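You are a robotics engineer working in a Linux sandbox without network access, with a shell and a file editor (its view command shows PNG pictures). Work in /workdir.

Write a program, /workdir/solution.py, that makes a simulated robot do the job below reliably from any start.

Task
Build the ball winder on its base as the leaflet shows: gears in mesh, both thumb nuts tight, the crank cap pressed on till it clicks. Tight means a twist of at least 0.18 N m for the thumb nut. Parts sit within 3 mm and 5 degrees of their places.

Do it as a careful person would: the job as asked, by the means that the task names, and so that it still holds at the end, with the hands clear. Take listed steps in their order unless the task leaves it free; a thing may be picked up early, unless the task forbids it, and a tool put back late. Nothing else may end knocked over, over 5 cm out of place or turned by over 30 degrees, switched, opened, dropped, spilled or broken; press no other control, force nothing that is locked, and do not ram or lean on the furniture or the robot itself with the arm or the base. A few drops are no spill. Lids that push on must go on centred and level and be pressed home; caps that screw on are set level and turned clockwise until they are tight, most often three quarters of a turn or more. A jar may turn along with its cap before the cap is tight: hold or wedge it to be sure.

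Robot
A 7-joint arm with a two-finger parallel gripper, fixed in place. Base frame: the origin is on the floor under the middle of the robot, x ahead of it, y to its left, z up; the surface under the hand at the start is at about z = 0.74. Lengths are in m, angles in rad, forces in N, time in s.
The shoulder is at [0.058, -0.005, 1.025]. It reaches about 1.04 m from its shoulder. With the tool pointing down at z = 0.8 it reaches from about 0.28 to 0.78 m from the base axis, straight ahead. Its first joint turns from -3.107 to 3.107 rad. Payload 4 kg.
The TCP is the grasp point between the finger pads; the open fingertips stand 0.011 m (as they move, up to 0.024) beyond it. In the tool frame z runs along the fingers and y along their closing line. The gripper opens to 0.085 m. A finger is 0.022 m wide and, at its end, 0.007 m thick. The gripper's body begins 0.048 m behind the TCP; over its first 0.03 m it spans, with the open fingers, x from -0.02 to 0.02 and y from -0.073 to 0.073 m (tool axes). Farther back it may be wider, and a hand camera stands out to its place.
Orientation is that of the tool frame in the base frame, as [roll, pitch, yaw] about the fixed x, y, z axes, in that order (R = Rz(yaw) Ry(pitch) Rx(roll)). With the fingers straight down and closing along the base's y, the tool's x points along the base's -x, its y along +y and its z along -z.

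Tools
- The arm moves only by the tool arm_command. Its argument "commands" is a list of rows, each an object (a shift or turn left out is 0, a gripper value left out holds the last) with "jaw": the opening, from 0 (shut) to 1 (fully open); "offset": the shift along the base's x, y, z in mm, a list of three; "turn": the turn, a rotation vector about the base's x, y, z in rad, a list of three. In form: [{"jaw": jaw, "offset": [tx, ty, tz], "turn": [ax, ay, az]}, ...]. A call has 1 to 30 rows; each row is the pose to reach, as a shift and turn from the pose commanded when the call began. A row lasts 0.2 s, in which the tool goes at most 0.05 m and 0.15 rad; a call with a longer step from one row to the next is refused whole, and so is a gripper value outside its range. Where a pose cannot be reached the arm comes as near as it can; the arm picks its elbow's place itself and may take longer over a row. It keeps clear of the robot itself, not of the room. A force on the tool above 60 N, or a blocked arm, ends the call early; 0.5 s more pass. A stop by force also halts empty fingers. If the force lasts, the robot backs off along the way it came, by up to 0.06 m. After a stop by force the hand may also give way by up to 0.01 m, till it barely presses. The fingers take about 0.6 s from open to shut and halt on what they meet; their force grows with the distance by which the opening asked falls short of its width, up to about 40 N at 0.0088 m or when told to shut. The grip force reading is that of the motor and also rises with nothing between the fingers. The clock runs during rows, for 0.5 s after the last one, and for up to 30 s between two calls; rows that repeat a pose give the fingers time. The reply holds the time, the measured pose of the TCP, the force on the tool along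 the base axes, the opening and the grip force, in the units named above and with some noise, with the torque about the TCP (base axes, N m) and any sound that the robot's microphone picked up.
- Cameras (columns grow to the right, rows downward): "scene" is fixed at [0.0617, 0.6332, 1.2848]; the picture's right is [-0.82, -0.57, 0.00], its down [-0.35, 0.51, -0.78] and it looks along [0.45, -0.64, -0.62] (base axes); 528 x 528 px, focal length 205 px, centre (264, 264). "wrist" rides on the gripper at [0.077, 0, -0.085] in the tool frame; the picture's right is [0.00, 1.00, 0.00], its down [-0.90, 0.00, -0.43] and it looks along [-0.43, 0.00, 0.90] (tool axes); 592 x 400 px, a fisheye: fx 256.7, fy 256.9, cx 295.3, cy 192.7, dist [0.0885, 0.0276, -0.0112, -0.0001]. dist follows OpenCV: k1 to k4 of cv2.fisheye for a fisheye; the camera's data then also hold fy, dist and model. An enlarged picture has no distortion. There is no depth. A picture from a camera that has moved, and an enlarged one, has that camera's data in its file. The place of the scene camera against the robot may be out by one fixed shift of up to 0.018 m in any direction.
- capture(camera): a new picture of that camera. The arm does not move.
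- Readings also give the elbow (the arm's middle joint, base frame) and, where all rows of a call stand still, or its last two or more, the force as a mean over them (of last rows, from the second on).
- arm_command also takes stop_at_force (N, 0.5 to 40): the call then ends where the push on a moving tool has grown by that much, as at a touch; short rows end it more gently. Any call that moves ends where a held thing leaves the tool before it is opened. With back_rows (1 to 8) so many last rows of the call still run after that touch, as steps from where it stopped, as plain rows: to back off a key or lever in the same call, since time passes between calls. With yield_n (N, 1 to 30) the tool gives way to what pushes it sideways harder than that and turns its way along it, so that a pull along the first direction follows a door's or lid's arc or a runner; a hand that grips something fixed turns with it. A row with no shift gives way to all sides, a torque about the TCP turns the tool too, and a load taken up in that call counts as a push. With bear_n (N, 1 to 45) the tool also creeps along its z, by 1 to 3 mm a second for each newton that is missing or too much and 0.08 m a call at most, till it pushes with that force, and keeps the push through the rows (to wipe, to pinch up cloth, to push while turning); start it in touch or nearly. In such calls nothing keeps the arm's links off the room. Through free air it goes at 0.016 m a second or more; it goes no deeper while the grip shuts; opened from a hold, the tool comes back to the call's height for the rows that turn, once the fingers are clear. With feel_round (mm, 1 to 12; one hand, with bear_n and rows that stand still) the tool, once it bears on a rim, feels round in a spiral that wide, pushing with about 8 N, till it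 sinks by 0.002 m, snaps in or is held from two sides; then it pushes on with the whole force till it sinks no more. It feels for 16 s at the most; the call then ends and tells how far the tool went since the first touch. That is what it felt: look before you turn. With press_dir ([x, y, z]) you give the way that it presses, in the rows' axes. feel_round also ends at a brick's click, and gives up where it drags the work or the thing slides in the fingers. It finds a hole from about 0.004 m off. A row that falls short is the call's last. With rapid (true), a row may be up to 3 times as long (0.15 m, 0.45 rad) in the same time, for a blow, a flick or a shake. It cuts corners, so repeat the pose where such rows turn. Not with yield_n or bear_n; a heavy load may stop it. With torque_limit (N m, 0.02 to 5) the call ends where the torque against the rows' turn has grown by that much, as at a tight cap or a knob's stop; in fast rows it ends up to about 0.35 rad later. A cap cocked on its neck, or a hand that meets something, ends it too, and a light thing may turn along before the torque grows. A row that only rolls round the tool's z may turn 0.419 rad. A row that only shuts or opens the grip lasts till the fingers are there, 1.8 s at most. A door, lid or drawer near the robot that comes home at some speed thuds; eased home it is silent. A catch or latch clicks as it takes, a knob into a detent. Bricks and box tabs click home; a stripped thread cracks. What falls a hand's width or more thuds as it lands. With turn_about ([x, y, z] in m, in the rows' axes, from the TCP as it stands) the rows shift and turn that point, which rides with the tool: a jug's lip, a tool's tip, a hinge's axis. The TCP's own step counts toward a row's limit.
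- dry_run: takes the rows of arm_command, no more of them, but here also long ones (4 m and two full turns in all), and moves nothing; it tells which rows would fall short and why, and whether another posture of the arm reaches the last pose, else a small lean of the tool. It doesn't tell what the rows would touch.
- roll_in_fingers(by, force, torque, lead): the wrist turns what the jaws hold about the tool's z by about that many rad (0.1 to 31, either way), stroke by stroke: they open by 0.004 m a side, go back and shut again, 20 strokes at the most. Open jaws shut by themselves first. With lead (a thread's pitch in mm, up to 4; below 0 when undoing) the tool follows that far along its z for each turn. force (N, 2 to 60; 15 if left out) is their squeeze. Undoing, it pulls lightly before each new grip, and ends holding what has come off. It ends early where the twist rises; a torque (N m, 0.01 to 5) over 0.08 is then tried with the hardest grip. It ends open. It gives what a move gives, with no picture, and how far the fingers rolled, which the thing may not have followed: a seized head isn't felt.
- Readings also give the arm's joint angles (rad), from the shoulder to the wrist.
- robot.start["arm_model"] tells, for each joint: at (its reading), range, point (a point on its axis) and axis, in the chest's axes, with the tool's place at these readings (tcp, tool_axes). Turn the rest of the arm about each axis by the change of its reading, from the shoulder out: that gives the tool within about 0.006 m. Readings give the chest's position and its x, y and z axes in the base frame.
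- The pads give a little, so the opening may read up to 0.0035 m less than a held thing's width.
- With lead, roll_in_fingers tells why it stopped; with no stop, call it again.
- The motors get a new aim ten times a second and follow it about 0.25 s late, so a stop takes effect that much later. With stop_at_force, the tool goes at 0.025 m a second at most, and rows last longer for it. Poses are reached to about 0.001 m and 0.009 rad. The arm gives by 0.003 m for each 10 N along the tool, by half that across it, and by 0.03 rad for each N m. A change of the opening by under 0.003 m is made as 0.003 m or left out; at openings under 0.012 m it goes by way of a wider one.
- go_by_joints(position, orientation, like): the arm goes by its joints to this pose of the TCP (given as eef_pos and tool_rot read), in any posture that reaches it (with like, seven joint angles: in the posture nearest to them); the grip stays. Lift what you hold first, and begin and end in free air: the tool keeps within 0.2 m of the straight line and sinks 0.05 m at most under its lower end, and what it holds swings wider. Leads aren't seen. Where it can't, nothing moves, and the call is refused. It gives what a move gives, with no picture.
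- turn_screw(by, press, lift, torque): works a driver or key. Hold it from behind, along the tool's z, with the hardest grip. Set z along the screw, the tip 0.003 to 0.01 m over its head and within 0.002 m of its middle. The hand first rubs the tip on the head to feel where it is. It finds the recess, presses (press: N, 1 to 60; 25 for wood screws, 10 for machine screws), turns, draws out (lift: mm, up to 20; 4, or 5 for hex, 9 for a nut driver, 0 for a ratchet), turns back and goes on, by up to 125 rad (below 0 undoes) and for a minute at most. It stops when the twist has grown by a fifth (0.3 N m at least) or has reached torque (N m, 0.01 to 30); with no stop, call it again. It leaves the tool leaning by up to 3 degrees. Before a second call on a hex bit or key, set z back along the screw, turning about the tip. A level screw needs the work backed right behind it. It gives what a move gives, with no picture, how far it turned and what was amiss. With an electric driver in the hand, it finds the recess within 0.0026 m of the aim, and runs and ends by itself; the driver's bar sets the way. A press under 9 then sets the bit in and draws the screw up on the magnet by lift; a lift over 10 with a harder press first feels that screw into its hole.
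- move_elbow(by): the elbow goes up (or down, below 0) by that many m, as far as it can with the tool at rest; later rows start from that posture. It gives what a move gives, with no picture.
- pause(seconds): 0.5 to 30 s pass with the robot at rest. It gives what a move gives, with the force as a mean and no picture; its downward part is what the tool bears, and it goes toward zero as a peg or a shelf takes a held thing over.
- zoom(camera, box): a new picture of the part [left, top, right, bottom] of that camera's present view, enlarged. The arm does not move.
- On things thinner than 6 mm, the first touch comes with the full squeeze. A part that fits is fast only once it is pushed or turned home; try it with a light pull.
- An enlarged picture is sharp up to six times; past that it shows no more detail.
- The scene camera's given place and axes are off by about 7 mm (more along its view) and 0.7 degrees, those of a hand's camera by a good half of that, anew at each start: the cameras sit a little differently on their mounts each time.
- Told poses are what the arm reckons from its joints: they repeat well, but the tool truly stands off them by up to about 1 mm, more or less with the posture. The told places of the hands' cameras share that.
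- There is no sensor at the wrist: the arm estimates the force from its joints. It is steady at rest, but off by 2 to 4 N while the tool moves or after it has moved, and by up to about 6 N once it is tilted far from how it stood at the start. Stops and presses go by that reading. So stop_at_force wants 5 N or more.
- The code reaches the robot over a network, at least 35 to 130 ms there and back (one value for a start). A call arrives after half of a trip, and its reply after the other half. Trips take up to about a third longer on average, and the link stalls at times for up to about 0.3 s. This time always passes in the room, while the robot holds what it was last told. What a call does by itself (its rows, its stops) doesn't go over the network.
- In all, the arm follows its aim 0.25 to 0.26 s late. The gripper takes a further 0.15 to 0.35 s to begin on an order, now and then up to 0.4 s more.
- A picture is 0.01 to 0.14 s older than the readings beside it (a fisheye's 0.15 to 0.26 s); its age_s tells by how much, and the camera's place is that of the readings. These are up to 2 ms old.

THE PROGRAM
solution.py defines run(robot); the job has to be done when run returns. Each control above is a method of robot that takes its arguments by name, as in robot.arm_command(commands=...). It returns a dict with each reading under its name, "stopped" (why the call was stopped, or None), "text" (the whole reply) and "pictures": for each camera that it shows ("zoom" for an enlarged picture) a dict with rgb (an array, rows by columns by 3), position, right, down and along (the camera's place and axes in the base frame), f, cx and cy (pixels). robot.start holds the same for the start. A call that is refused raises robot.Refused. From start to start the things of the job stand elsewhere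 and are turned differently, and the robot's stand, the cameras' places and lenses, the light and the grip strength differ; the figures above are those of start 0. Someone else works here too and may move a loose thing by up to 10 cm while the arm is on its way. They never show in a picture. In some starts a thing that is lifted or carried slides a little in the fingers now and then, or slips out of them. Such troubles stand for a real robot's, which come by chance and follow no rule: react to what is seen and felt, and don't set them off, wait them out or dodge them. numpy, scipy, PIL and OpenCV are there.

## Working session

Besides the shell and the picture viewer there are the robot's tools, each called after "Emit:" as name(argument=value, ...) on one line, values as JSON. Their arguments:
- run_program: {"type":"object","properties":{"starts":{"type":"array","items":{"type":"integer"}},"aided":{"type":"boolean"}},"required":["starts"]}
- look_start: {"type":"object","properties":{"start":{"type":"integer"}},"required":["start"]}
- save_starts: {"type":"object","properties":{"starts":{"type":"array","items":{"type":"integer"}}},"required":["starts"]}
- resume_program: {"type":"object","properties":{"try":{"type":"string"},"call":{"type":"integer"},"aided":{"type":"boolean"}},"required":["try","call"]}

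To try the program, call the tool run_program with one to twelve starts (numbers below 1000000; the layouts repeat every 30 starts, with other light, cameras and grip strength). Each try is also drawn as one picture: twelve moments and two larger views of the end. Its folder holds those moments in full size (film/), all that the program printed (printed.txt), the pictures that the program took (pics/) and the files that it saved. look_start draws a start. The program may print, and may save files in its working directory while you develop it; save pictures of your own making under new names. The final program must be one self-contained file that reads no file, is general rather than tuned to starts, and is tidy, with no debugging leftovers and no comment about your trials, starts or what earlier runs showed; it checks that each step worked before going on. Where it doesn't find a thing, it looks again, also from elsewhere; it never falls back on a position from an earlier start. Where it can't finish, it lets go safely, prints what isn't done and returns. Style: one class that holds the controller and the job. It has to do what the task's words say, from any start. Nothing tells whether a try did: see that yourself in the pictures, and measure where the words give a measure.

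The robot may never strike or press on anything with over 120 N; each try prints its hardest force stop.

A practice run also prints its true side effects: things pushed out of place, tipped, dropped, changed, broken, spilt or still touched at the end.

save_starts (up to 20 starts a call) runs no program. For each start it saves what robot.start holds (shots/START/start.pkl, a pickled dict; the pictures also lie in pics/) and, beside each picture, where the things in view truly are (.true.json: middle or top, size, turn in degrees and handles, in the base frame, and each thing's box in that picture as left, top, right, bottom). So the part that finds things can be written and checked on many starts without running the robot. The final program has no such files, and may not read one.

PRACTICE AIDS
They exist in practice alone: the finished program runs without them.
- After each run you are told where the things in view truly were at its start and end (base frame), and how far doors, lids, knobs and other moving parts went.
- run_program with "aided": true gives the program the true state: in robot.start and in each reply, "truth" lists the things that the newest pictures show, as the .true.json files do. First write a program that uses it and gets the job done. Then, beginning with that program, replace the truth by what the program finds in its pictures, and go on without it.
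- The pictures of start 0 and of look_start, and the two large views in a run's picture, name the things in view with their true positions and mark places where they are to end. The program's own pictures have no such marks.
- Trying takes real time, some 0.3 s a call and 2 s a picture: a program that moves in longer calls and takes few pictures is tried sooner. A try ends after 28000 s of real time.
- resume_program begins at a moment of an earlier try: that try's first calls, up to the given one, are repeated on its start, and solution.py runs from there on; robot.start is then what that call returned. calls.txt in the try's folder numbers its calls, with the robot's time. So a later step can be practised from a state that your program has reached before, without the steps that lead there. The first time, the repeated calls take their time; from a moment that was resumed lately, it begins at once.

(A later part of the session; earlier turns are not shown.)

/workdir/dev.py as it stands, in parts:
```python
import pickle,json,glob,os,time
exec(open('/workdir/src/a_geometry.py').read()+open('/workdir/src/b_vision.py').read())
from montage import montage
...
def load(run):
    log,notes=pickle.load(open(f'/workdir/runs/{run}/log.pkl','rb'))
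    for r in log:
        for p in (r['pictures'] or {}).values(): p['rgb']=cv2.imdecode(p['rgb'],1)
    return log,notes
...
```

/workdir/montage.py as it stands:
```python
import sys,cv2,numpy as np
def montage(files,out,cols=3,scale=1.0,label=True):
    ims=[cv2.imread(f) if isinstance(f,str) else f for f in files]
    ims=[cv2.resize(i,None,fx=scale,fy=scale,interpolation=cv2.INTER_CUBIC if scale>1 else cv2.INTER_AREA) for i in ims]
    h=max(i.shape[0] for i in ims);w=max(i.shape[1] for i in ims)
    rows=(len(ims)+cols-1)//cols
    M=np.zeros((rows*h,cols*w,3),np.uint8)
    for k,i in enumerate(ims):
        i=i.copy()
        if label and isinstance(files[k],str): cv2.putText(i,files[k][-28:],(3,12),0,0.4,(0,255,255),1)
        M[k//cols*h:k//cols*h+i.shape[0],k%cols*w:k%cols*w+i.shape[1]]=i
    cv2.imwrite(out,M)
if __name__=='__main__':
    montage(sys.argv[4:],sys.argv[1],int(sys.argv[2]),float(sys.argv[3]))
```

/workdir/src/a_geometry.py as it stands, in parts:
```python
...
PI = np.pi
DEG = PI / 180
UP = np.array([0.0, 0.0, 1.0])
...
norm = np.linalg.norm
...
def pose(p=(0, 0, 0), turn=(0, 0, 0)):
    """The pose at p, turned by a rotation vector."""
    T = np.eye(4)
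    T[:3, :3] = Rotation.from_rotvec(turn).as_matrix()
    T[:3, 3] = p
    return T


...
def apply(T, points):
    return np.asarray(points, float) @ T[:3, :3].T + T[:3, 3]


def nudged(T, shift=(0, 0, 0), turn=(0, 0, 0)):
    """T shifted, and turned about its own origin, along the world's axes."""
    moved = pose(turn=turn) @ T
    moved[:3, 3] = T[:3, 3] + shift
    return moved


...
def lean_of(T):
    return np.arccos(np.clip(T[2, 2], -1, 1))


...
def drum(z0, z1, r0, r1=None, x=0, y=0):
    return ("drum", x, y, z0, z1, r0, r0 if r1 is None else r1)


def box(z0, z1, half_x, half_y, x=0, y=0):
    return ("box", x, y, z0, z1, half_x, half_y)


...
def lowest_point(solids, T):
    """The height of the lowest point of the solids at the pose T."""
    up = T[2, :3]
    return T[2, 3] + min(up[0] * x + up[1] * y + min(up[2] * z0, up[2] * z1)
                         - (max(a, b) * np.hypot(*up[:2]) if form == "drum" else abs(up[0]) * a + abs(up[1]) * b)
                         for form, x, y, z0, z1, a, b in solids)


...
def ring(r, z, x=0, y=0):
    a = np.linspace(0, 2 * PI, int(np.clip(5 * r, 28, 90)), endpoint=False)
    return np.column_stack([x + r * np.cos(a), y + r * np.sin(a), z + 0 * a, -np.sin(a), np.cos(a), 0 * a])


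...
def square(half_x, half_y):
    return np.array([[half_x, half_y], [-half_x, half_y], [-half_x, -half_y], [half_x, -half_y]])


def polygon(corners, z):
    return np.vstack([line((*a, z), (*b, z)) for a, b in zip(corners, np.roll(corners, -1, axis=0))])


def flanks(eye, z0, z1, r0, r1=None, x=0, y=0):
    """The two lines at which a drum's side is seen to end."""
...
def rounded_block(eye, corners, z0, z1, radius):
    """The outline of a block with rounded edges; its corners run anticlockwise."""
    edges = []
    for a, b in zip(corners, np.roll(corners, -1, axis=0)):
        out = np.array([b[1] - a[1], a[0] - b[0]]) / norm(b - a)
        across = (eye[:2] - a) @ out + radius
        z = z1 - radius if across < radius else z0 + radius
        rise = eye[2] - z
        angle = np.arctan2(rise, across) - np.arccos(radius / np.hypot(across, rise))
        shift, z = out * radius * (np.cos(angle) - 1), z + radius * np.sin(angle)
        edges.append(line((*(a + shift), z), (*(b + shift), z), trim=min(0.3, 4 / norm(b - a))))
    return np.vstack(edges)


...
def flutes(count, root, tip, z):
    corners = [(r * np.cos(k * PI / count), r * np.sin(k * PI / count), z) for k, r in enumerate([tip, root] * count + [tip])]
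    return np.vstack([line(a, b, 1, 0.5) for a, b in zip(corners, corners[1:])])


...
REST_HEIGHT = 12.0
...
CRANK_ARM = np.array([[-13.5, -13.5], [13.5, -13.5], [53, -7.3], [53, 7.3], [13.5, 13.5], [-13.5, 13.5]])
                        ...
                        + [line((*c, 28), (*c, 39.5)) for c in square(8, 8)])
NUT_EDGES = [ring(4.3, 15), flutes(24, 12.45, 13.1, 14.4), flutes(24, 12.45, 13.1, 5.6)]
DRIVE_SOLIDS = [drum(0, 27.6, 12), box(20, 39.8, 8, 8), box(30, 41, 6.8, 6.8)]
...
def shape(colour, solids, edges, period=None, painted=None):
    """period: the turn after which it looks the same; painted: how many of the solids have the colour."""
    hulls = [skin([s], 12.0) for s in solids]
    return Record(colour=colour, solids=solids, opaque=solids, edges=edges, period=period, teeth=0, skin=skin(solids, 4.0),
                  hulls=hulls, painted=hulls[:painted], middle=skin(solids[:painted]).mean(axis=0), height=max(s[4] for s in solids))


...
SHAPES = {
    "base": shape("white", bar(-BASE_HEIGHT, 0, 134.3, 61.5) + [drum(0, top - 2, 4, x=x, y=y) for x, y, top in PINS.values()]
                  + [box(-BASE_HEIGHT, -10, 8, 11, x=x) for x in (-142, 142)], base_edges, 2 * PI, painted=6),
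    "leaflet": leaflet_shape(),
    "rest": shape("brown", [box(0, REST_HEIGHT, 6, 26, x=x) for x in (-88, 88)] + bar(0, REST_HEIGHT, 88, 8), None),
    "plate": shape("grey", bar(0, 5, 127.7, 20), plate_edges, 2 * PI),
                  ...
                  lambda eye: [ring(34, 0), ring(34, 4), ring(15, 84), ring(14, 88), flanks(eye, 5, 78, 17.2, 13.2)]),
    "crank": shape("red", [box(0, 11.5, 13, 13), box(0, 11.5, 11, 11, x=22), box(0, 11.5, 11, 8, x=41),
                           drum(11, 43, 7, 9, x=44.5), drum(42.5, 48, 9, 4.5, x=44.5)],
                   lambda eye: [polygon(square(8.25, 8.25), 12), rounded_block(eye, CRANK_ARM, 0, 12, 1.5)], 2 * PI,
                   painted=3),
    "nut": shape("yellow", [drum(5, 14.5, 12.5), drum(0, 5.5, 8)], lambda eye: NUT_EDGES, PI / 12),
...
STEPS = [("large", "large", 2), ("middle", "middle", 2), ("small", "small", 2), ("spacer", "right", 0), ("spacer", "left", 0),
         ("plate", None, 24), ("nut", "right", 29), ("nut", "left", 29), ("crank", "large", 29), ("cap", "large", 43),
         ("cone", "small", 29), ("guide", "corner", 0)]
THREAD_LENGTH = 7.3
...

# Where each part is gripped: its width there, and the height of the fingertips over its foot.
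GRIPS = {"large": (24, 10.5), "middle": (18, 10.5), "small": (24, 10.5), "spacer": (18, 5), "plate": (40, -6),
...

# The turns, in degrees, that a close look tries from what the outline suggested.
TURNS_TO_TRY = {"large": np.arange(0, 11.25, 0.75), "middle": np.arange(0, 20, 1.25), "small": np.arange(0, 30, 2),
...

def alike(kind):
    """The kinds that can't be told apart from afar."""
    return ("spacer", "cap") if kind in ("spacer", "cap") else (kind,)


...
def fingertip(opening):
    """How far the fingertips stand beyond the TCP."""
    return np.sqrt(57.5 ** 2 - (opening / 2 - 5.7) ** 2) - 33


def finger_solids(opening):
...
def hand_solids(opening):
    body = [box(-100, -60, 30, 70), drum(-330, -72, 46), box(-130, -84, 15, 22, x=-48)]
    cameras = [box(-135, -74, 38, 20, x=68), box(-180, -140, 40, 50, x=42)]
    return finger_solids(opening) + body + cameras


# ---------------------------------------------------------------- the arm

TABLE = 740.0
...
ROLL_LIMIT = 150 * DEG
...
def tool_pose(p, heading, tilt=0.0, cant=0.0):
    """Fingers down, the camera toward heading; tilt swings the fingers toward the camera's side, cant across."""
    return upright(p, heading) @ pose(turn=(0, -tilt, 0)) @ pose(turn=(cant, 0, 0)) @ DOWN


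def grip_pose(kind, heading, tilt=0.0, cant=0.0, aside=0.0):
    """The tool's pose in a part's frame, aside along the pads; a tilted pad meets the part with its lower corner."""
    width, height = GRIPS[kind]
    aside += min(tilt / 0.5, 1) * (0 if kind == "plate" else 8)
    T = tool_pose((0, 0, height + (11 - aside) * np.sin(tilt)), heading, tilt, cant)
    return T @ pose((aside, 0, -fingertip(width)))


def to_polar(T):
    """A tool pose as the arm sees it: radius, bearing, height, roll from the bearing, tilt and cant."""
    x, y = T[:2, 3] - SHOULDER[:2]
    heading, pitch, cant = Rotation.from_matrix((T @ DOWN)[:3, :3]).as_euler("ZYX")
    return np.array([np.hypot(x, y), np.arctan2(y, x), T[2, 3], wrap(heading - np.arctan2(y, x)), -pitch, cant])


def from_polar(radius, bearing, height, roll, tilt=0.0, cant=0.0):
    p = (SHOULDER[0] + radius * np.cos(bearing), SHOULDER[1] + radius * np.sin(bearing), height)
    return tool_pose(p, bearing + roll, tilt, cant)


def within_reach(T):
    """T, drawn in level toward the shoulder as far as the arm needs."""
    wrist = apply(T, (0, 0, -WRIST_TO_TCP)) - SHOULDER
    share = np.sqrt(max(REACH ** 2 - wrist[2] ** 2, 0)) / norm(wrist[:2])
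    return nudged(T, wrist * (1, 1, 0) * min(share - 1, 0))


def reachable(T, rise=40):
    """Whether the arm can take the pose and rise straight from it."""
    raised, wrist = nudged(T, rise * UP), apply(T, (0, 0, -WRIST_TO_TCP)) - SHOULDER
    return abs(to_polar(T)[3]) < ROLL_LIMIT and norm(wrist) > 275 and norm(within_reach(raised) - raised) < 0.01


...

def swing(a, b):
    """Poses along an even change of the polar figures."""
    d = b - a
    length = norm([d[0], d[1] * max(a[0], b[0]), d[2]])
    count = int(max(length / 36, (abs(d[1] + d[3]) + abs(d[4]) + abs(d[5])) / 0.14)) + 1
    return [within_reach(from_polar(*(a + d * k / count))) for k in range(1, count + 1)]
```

```bash
cd /workdir && python - <<'E'
import pickle,numpy as np
s=pickle.load(open('shots/7/start.pkl','rb'))
print(s.keys()); 
m=s['arm_model']
print(m if len(str(m))<2500 else str(m)[:2500])
print(s['joint angles'],s['eef_pos'],s['tool_rot'])
for k in range(30):
    s=pickle.load(open(f'shots/{k}/start.pkl','rb')); print(k,np.round(s['joint angles'],1).tolist(),np.round(s['eef_pos'],2).tolist(),end=' | ' if k%2==0 else '\n')
E
cat runs/023_start7/say.txt | cut -c1-200 | head; sed -n 1,14p runs/023_start7/calls.txt | cut -c1-150; grep -B8 -A2 "no room to turn" runs/023_start3/say.txt | cut -c1-200 | head -14
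```

```text
dict_keys(['stopped', 'text', 'time', 'eef_pos', 'tool_rot', 'wrist_force', 'moment', 'gripper_width', 'grip_force', 'joint angles', 'elbow', 'chest position', 'chest axes', 'pictures', 'arm_model'])
{'at': [2.13052, -0.76725, 1.41983, 1.61076, 0.75747, 1.64427, 2.44364], 'range': [[-3.05433, 3.05433], [-2.19911, 2.19911], [-3.05433, 3.05433], [0.03491, 2.53073], [-3.05433, 3.05433], [-2.04204, 2.04204], [-3.05433, 3.05433]], 'point': [[0.06, 0.0, -0.1284], [0.0646, 0.0029, 0.0], [0.1475, -0.1175, 0.1514], [0.2218, -0.2379, 0.3072], [0.378, -0.1012, 0.3274], [0.4589, -0.0333, 0.3354], [0.4589, -0.0328, 0.1679]], 'axis': [[0.0, 0.0, 1.0], [-0.8474, -0.531, 0.0], [-0.3686, 0.5882, -0.7198], [-0.5053, 0.5232, 0.6863], [-0.7649, -0.6397, -0.0755], [-0.6417, 0.767, 0.0015], [-0.0006, -0.0025, 1.0]], 'slides': [False, False, False, False, False, False, False], 'tcp': [0.459, -0.0324, 0.0259], 'tool_axes': [[-1.0, 0.0013, -0.0006], [0.0013, 1.0, 0.0025], [0.0006, 0.0025, -1.0]]}
[2.131, -0.768, 1.421, 1.611, 0.757, 1.644, 2.443] [0.4593, -0.0323, 1.0504] [3.14, 0.0, 3.14]
0 [-0.5, 0.6, -0.9, 1.4, 0.5, 1.4, 2.7] [0.54, 0.02, 1.01] | 1 [-0.8, 0.8, -1.7, 1.6, 0.8, 1.7, 2.3] [0.46, 0.01, 1.05]
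2 [-0.8, 0.3, 0.4, 1.3, -0.1, 1.5, -2.0] [0.28, -0.37, 1.11] | 3 [-0.5, 0.6, -1.2, 1.4, 0.5, 1.5, 2.5] [0.51, 0.08, 1.03]
4 [-0.5, 0.6, -1.0, 1.4, 0.5, 1.4, 2.6] [0.54, 0.04, 1.02] | 5 [0.8, 0.2, -0.0, 1.4, 0.0, 1.5, 2.4] [0.36, 0.29, 1.1]
6 [-0.2, 0.3, -0.8, 1.5, 0.2, 1.4, 2.5] [0.43, 0.16, 1.08] | 7 [2.1, -0.8, 1.4, 1.6, 0.8, 1.6, 2.4] [0.46, -0.03, 1.05]
8 [1.0, 0.3, -0.0, 1.6, 0.0, 1.2, 2.1] [0.29, 0.36, 1.01] | 9 [-0.7, 0.5, -1.1, 1.6, 0.5, 1.4, 2.6] [0.48, 0.02, 1.03]
10 [-0.0, 0.2, 0.4, 1.4, -0.1, 1.5, -2.7] [0.44, -0.14, 1.1] | 11 [0.7, 0.5, -0.0, 1.2, 0.0, 1.5, 2.4] [0.43, 0.33, 1.06]
12 [-1.1, 0.3, 0.0, 1.5, -0.0, 1.4, -2.0] [0.26, -0.38, 1.05] | 13 [1.0, 0.3, -0.0, 1.5, 0.0, 1.3, 2.1] [0.28, 0.37, 1.04]
14 [-0.0, 0.3, -0.6, 1.6, 0.2, 1.3, 2.5] [0.43, 0.18, 1.03] | 15 [-0.3, 0.4, -1.1, 1.4, 0.4, 1.6, 2.4] [0.43, 0.16, 1.1]
16 [2.1, -0.6, 1.4, 1.6, 0.6, 1.7, 2.4] [0.43, 0.01, 1.09] | 17 [-0.4, 0.4, -1.1, 1.4, 0.4, 1.5, 2.4] [0.43, 0.15, 1.09]
18 [0.5, 0.3, -0.2, 1.4, 0.0, 1.5, 2.5] [0.4, 0.25, 1.11] | 19 [-0.0, 0.3, -0.7, 1.6, 0.2, 1.2, 2.4] [0.42, 0.19, 1.01]
20 [-0.4, 0.5, -1.1, 1.4, 0.4, 1.5, 2.5] [0.49, 0.09, 1.07] | 21 [1.0, 0.2, -0.0, 1.6, 0.0, 1.3, 2.2] [0.28, 0.32, 1.05]
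22 [-0.2, 0.3, -0.8, 1.7, 0.2, 1.2, 2.5] [0.39, 0.16, 1.01] | 23 [-0.5, 0.4, -1.1, 1.5, 0.4, 1.4, 2.5] [0.45, 0.1, 1.06]
24 [-0.3, 0.5, 0.5, 1.3, -0.2, 1.5, -2.3] [0.46, -0.28, 1.06] | 25 [-0.4, 0.3, -1.0, 1.6, 0.2, 1.4, 2.5] [0.41, 0.13, 1.07]
26 [-0.4, 0.4, -1.1, 1.6, 0.4, 1.3, 2.4] [0.44, 0.14, 1.03] | 27 [0.1, 0.3, -0.6, 1.5, 0.2, 1.4, 2.5] [0.44, 0.2, 1.06]
28 [0.7, 0.2, -0.1, 1.5, 0.0, 1.4, 2.4] [0.36, 0.29, 1.08] | 29 [-0.0, 0.2, 0.6, 1.5, -0.1, 1.5, -2.5] [0.4, -0.19, 1.1]
[3] elbow [2.709, -0.403, 2.616, 1.676, 0.255, 0.909, -0.175]
[8] elbow [2.217, -0.375, 3.023, 1.656, 0.051, 0.906, 0.009]
1 4.6 s arm_command
2 6.3 s arm_command
3 7.5 s move_elbow
4 7.6 s capture
5 11.5 s arm_command
6 11.6 s zoom
7 16.9 s arm_command
8 18.6 s move_elbow
9 18.7 s capture
10 23.7 s arm_command
11 23.8 s zoom
12 28.1 s arm_command
[186] goal [574.3   -1.32 811.35   1.7    0.05  -0.09]
[188] load 0.89 0.71 [-0.1  -0.04 -0.  ] 0.0 | free 0.66 [ 0.19 -0.01  0.58] [ 0.01  4.3  -0.12]
[188] sight 0.94 [-0.34 -0.33  0.  ]
[188] align [-0.07 -0.19  0.31] [-1.85  1.21  2.77]
[190] load 0.89 0.8 [0.05 0.02 0.  ] 0.1 | free 0.64 [0.16 0.03 0.84] [ 0.01  4.43 -0.27]
[190] sight 0.93 [-0.   -0.49 -0.  ]
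[190] align [ 0.22 -0.18  0.01] [-1.61  1.21  0.57]
[191] lower 0.4 [-1.2, -0.3, 0.9] 
[191] TROUBLE there is no room to turn the nut
[193] load 0.89 0.29 [-0.12 -0.    0.  ] -2.9 | free 0.61 [ 3.74 -0.09  5.21] [0.07 7.74 3.24]
[193] sight 0.0 [0. 0. 0.]
--
[213] goal [574.48  -1.32 812.09   1.94   0.09  -0.06]
[215] load 0.92 0.8 [-0.11  0.01  0.  ] -0.0 | free 0.69 [0.5  0.02 0.17] [ 0.03  4.26 -0.05]
```

```bash
cd /workdir && cp -r src /tmp/src_023 && python - <<'E'
import re
s=open('src/a_geometry.py').read()
def rep(a,b):
    global s
    assert s.count(a)==1,(s.count(a),a)
    s=s.replace(a,b)
rep('''        angle = np.arctan2(rise, across) - np.arccos(radius / np.hypot(across, rise))''','''        angle = np.arctan2(rise, across) - np.arccos(min(radius / np.hypot(across, rise), 1))''')
rep('''NUT_EDGES = [ring(4.3, 15), flutes(24, 12.45, 13.1, 14.4), flutes(24, 12.45, 13.1, 5.6)]''',
'''NUT_EDGES = [ring(4.3, 15), flutes(24, 12.45, 13.1, 14.4), flutes(24, 12.45, 13.1, 5.6), ring(7.8, 0), ring(4.3, 0)]''')
rep('''    "crank": shape("red", [box(0, 11.5, 13, 13), box(0, 11.5, 11, 11, x=22), box(0, 11.5, 11, 8, x=41),
                           drum(11, 43, 7, 9, x=44.5), drum(42.5, 48, 9, 4.5, x=44.5)],
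                   lambda eye: [polygon(square(8.25, 8.25), 12), rounded_block(eye, CRANK_ARM, 0, 12, 1.5)], 2 * PI,
                   painted=3),''','''    "crank": shape("red", [box(0, 14, 13, 13), box(0, 12, 11, 11, x=22), box(0, 10, 11, 8, x=41),
                           drum(10, 43, 7.3, 8.9, x=45), drum(42.5, 48, 8.9, 4.5, x=45)],
                   lambda eye: [polygon(square(8.5, 8.5), 14.6), rounded_block(eye, CRANK_ARM, 0, 14.6, 0.8),
                                flanks(eye, 16, 42, 8, 9.1, x=45)], 2 * PI, painted=3),''')
rep('''("crank", "large", 29), ("cap", "large", 43),
         ("cone", "small", 29)''','''("crank", "large", 29.5), ("cap", "large", 44),
         ("cone", "small", 30)''')
a=s.index('# Where each part is gripped'); b=s.index('# The turns, in degrees')
s=s[:a]+'''
def hold(width, z, depth, x=0, headings=np.arange(24) * PI / 12):
    """A place to grip a part: its width at the point x, z, and how far the fingertips best reach past that."""
    return Record(width=width, point=(x, 0, z), depths=(depth, 3.5, 1.2) if z < 3 else (depth, 3.5), headings=headings)


# A part is mounted by its first hold; the others serve to fetch it or to stand it up.
HOLDS = {"large": [hold(24, 19, 8.5)], "middle": [hold(18, 16, 5.5), hold(48, 4, 8)], "small": [hold(24, 19, 8.5), hold(33, 4, 8)],
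         "spacer": [hold(18, 12, 7)], "plate": [hold(40, 2.5, 8.5, headings=(0, PI))], "nut": [hold(26, 10, 7)],
         "crank": [hold(27, 8, 5.5, headings=(0, PI)), hold(17, 30, 8, x=45, headings=(PI / 2, -PI / 2))],
         "cap": [hold(20, 7, 5)], "cone": [hold(30, 60, 10), hold(32, 36, 10)],
         "guide": [hold(3, 63, 8, headings=(0, PI)), hold(20, 17, 8)]}

# How the hand may stand to a part to mount it, or to fetch it: tilt and cant in degrees, and how far aside.
STRAIGHT = [(0, 0, aside) for aside in (0, -4.5, 4.5)]
MOUNTING = {"plate": list(product((0, 8, 16, 24, 32), (0, -3, 3, -6, 6), [0])), "nut": STRAIGHT[:1], "cap": STRAIGHT[:1],
            "guide": STRAIGHT[:1]}
FETCHING = list(product(range(-175, 176, 7), [0], (0, -7, 7)))

# The leans, in degrees, from which a part drops back on its foot, and at which it rests when it has tipped.
LEANS = {"large": (40, []), "middle": (40, [140]), "small": (18, [105]), "spacer": (10, [90]), "plate": (0, []),
         "nut": (14, [90]), "crank": (14, [90]), "cap": (20, [90]), "cone": (20, [103]), "guide": (7, [90])}
CLEAR_HEIGHT = 148.0
CARRY_HEIGHT = 30.0

'''+s[b:]
a=s.index('def grip_pose'); b=s.index('def to_polar')
s=s[:a]+'''def grip_pose(hold, heading, tilt=0.0, cant=0.0, aside=0.0, depth=0.0):
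    """The tool's pose in a part's frame: the hold's point lies aside along the pads, and depth behind their tips."""
    return tool_pose(hold.point, heading, tilt, cant) @ pose((aside, 0, depth - fingertip(hold.width)))


def backed(T, by):
    """The tool's pose T drawn back, as nearly upward as the pads allow."""
    way = UP - T[:3, 1] * T[2, 1]
    return nudged(T, by * way / norm(way))


def rest_for(kind, grip):
    """The most upright way to set a part down from a grip: (its lean, its pose on the table at the origin), or None."""
    spare, tipped = LEANS[kind]
    for lean in [s * a * DEG for a in [0, spare / 2, spare] + tipped for s in (1, -1)]:
        T = pose(turn=grip[:3, 1] * lean)
        T = nudged(T, (TABLE - apply(T, SHAPES[kind].skin)[:, 2].min()) * UP)
        if -44 * DEG < np.arctan2((T @ grip)[2, 0], -(T @ grip)[2, 2]) < 60 * DEG and lowest_point(SHUT_HAND, T @ grip) > TABLE + 1.3:
            return abs(lean), T
    return None


'''+s[b:]
rep('''    return finger_solids(opening) + body + cameras
''','''    return finger_solids(opening) + body + cameras


SHUT_HAND = hand_solids(25)
''')
rep('''    return abs(to_polar(T)[3]) < ROLL_LIMIT and norm(wrist) > 275''','''    return abs(to_polar(T)[3]) < ROLL_LIMIT and norm(wrist) > 290''')
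rep('''def swing(a, b):
    """Poses along an even change of the polar figures."""
    d = b - a
    length = norm([d[0], d[1] * max(a[0], b[0]), d[2]])
    count = int(max(length / 36, (abs(d[1] + d[3]) + abs(d[4]) + abs(d[5])) / 0.14)) + 1
    return [within_reach(from_polar(*(a + d * k / count))) for k in range(1, count + 1)]''','''def stages(a, b, step):
    """Polar figures that change evenly from a to b, at most step and a row's turn apart."""
    d = b - a
    length = norm([d[0], d[1] * max(a[0], b[0]), d[2]])
    count = int(max(length / step, (abs(d[1] + d[3]) + abs(d[4]) + abs(d[5])) / 0.14)) + 1
    return [a + d * k / count for k in range(1, count + 1)]


def swing(a, b, step=36.0):
    return [within_reach(from_polar(*figures)) for figures in stages(a, b, step)]


def skyline(things, margin=12, cell=4):
    """A function that gives the height which clears the things by margin, over any points."""
    def cells(points):
        return tuple(np.clip(points[:, :2] / cell + 300, 0, 599).astype(int).T)

    heights = np.full((600, 600), TABLE, np.float32)
    for thing in things:
        points = apply(thing.pose, SHAPES[thing.kind].skin)
        np.maximum.at(heights, cells(points), points[:, 2] + margin)
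    heights = cv2.dilate(heights, cv2.getStructuringElement(cv2.MORPH_ELLIPSE, (2 * (margin // cell) + 3,) * 2))
    return lambda points: heights[cells(points)]''')
rep('''def alike(kind):''','''def stands(T):
    """Whether a part at T stands upright on the table, or on the plate's rest."""
    return lean_of(T) < 0.01 and abs(T[2, 3] - TABLE - REST_HEIGHT / 2) < REST_HEIGHT / 2 + 0.01


def alike(kind):''')
open('src/a_geometry.py','w').write(s)
E
python - <<'E'
import os; os.chdir('/workdir')
from dev import *
for t in (-30,0,30):
    T=tool_pose((0,0,0),0.7,t*DEG); print(t,np.arctan2(T[2,0],-T[2,2])/DEG)
for k,h,b in (('spacer',0,98),('spacer',0,56),('nut',0,154),('nut',0,-140),('guide',1,49),('crank',1,56),('cone',1,63),('cap',0,56),('cap',0,-42)):
  for d in HOLDS[k][h].depths:
   for a in (0,-7,7):
    r=rest_for(k,grip_pose(HOLDS[k][h],HOLDS[k][h].headings[0],b*DEG,0,a,d)); print(k,b,d,a,None if r is None else round(r[0]/DEG),end=' | ')
  print()
E
```

```text
-30 -29.999999999999996
0 0.0
30 29.999999999999996
spacer 98 7 0 None | spacer 98 7 -7 None | spacer 98 7 7 90 | spacer 98 3.5 0 90 | spacer 98 3.5 -7 90 | spacer 98 3.5 7 90 | 
spacer 56 7 0 None | spacer 56 7 -7 None | spacer 56 7 7 0 | spacer 56 3.5 0 5 | spacer 56 3.5 -7 90 | spacer 56 3.5 7 0 | 
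nut 154 7 0 None | nut 154 7 -7 None | nut 154 7 7 None | nut 154 3.5 0 None | nut 154 3.5 -7 None | nut 154 3.5 7 None | 
nut -140 7 0 None | nut -140 7 -7 None | nut -140 7 7 None | nut -140 3.5 0 None | nut -140 3.5 -7 None | nut -140 3.5 7 None | 
guide 49 8 0 0 | guide 49 8 -7 90 | guide 49 8 7 0 | guide 49 3.5 0 0 | guide 49 3.5 -7 4 | guide 49 3.5 7 0 | 
crank 56 8 0 0 | crank 56 8 -7 0 | crank 56 8 7 0 | crank 56 3.5 0 0 | crank 56 3.5 -7 0 | crank 56 3.5 7 0 | 
cone 63 10 0 10 | cone 63 10 -7 10 | cone 63 10 7 10 | cone 63 3.5 0 10 | cone 63 3.5 -7 10 | cone 63 3.5 7 10 | 
cap 56 5 0 None | cap 56 5 -7 90 | cap 56 5 7 10 | cap 56 3.5 0 None | cap 56 3.5 -7 90 | cap 56 3.5 7 0 | 
cap -42 5 0 20 | cap -42 5 -7 10 | cap -42 5 7 90 | cap -42 3.5 0 20 | cap -42 3.5 -7 0 | cap -42 3.5 7 90 | 
```

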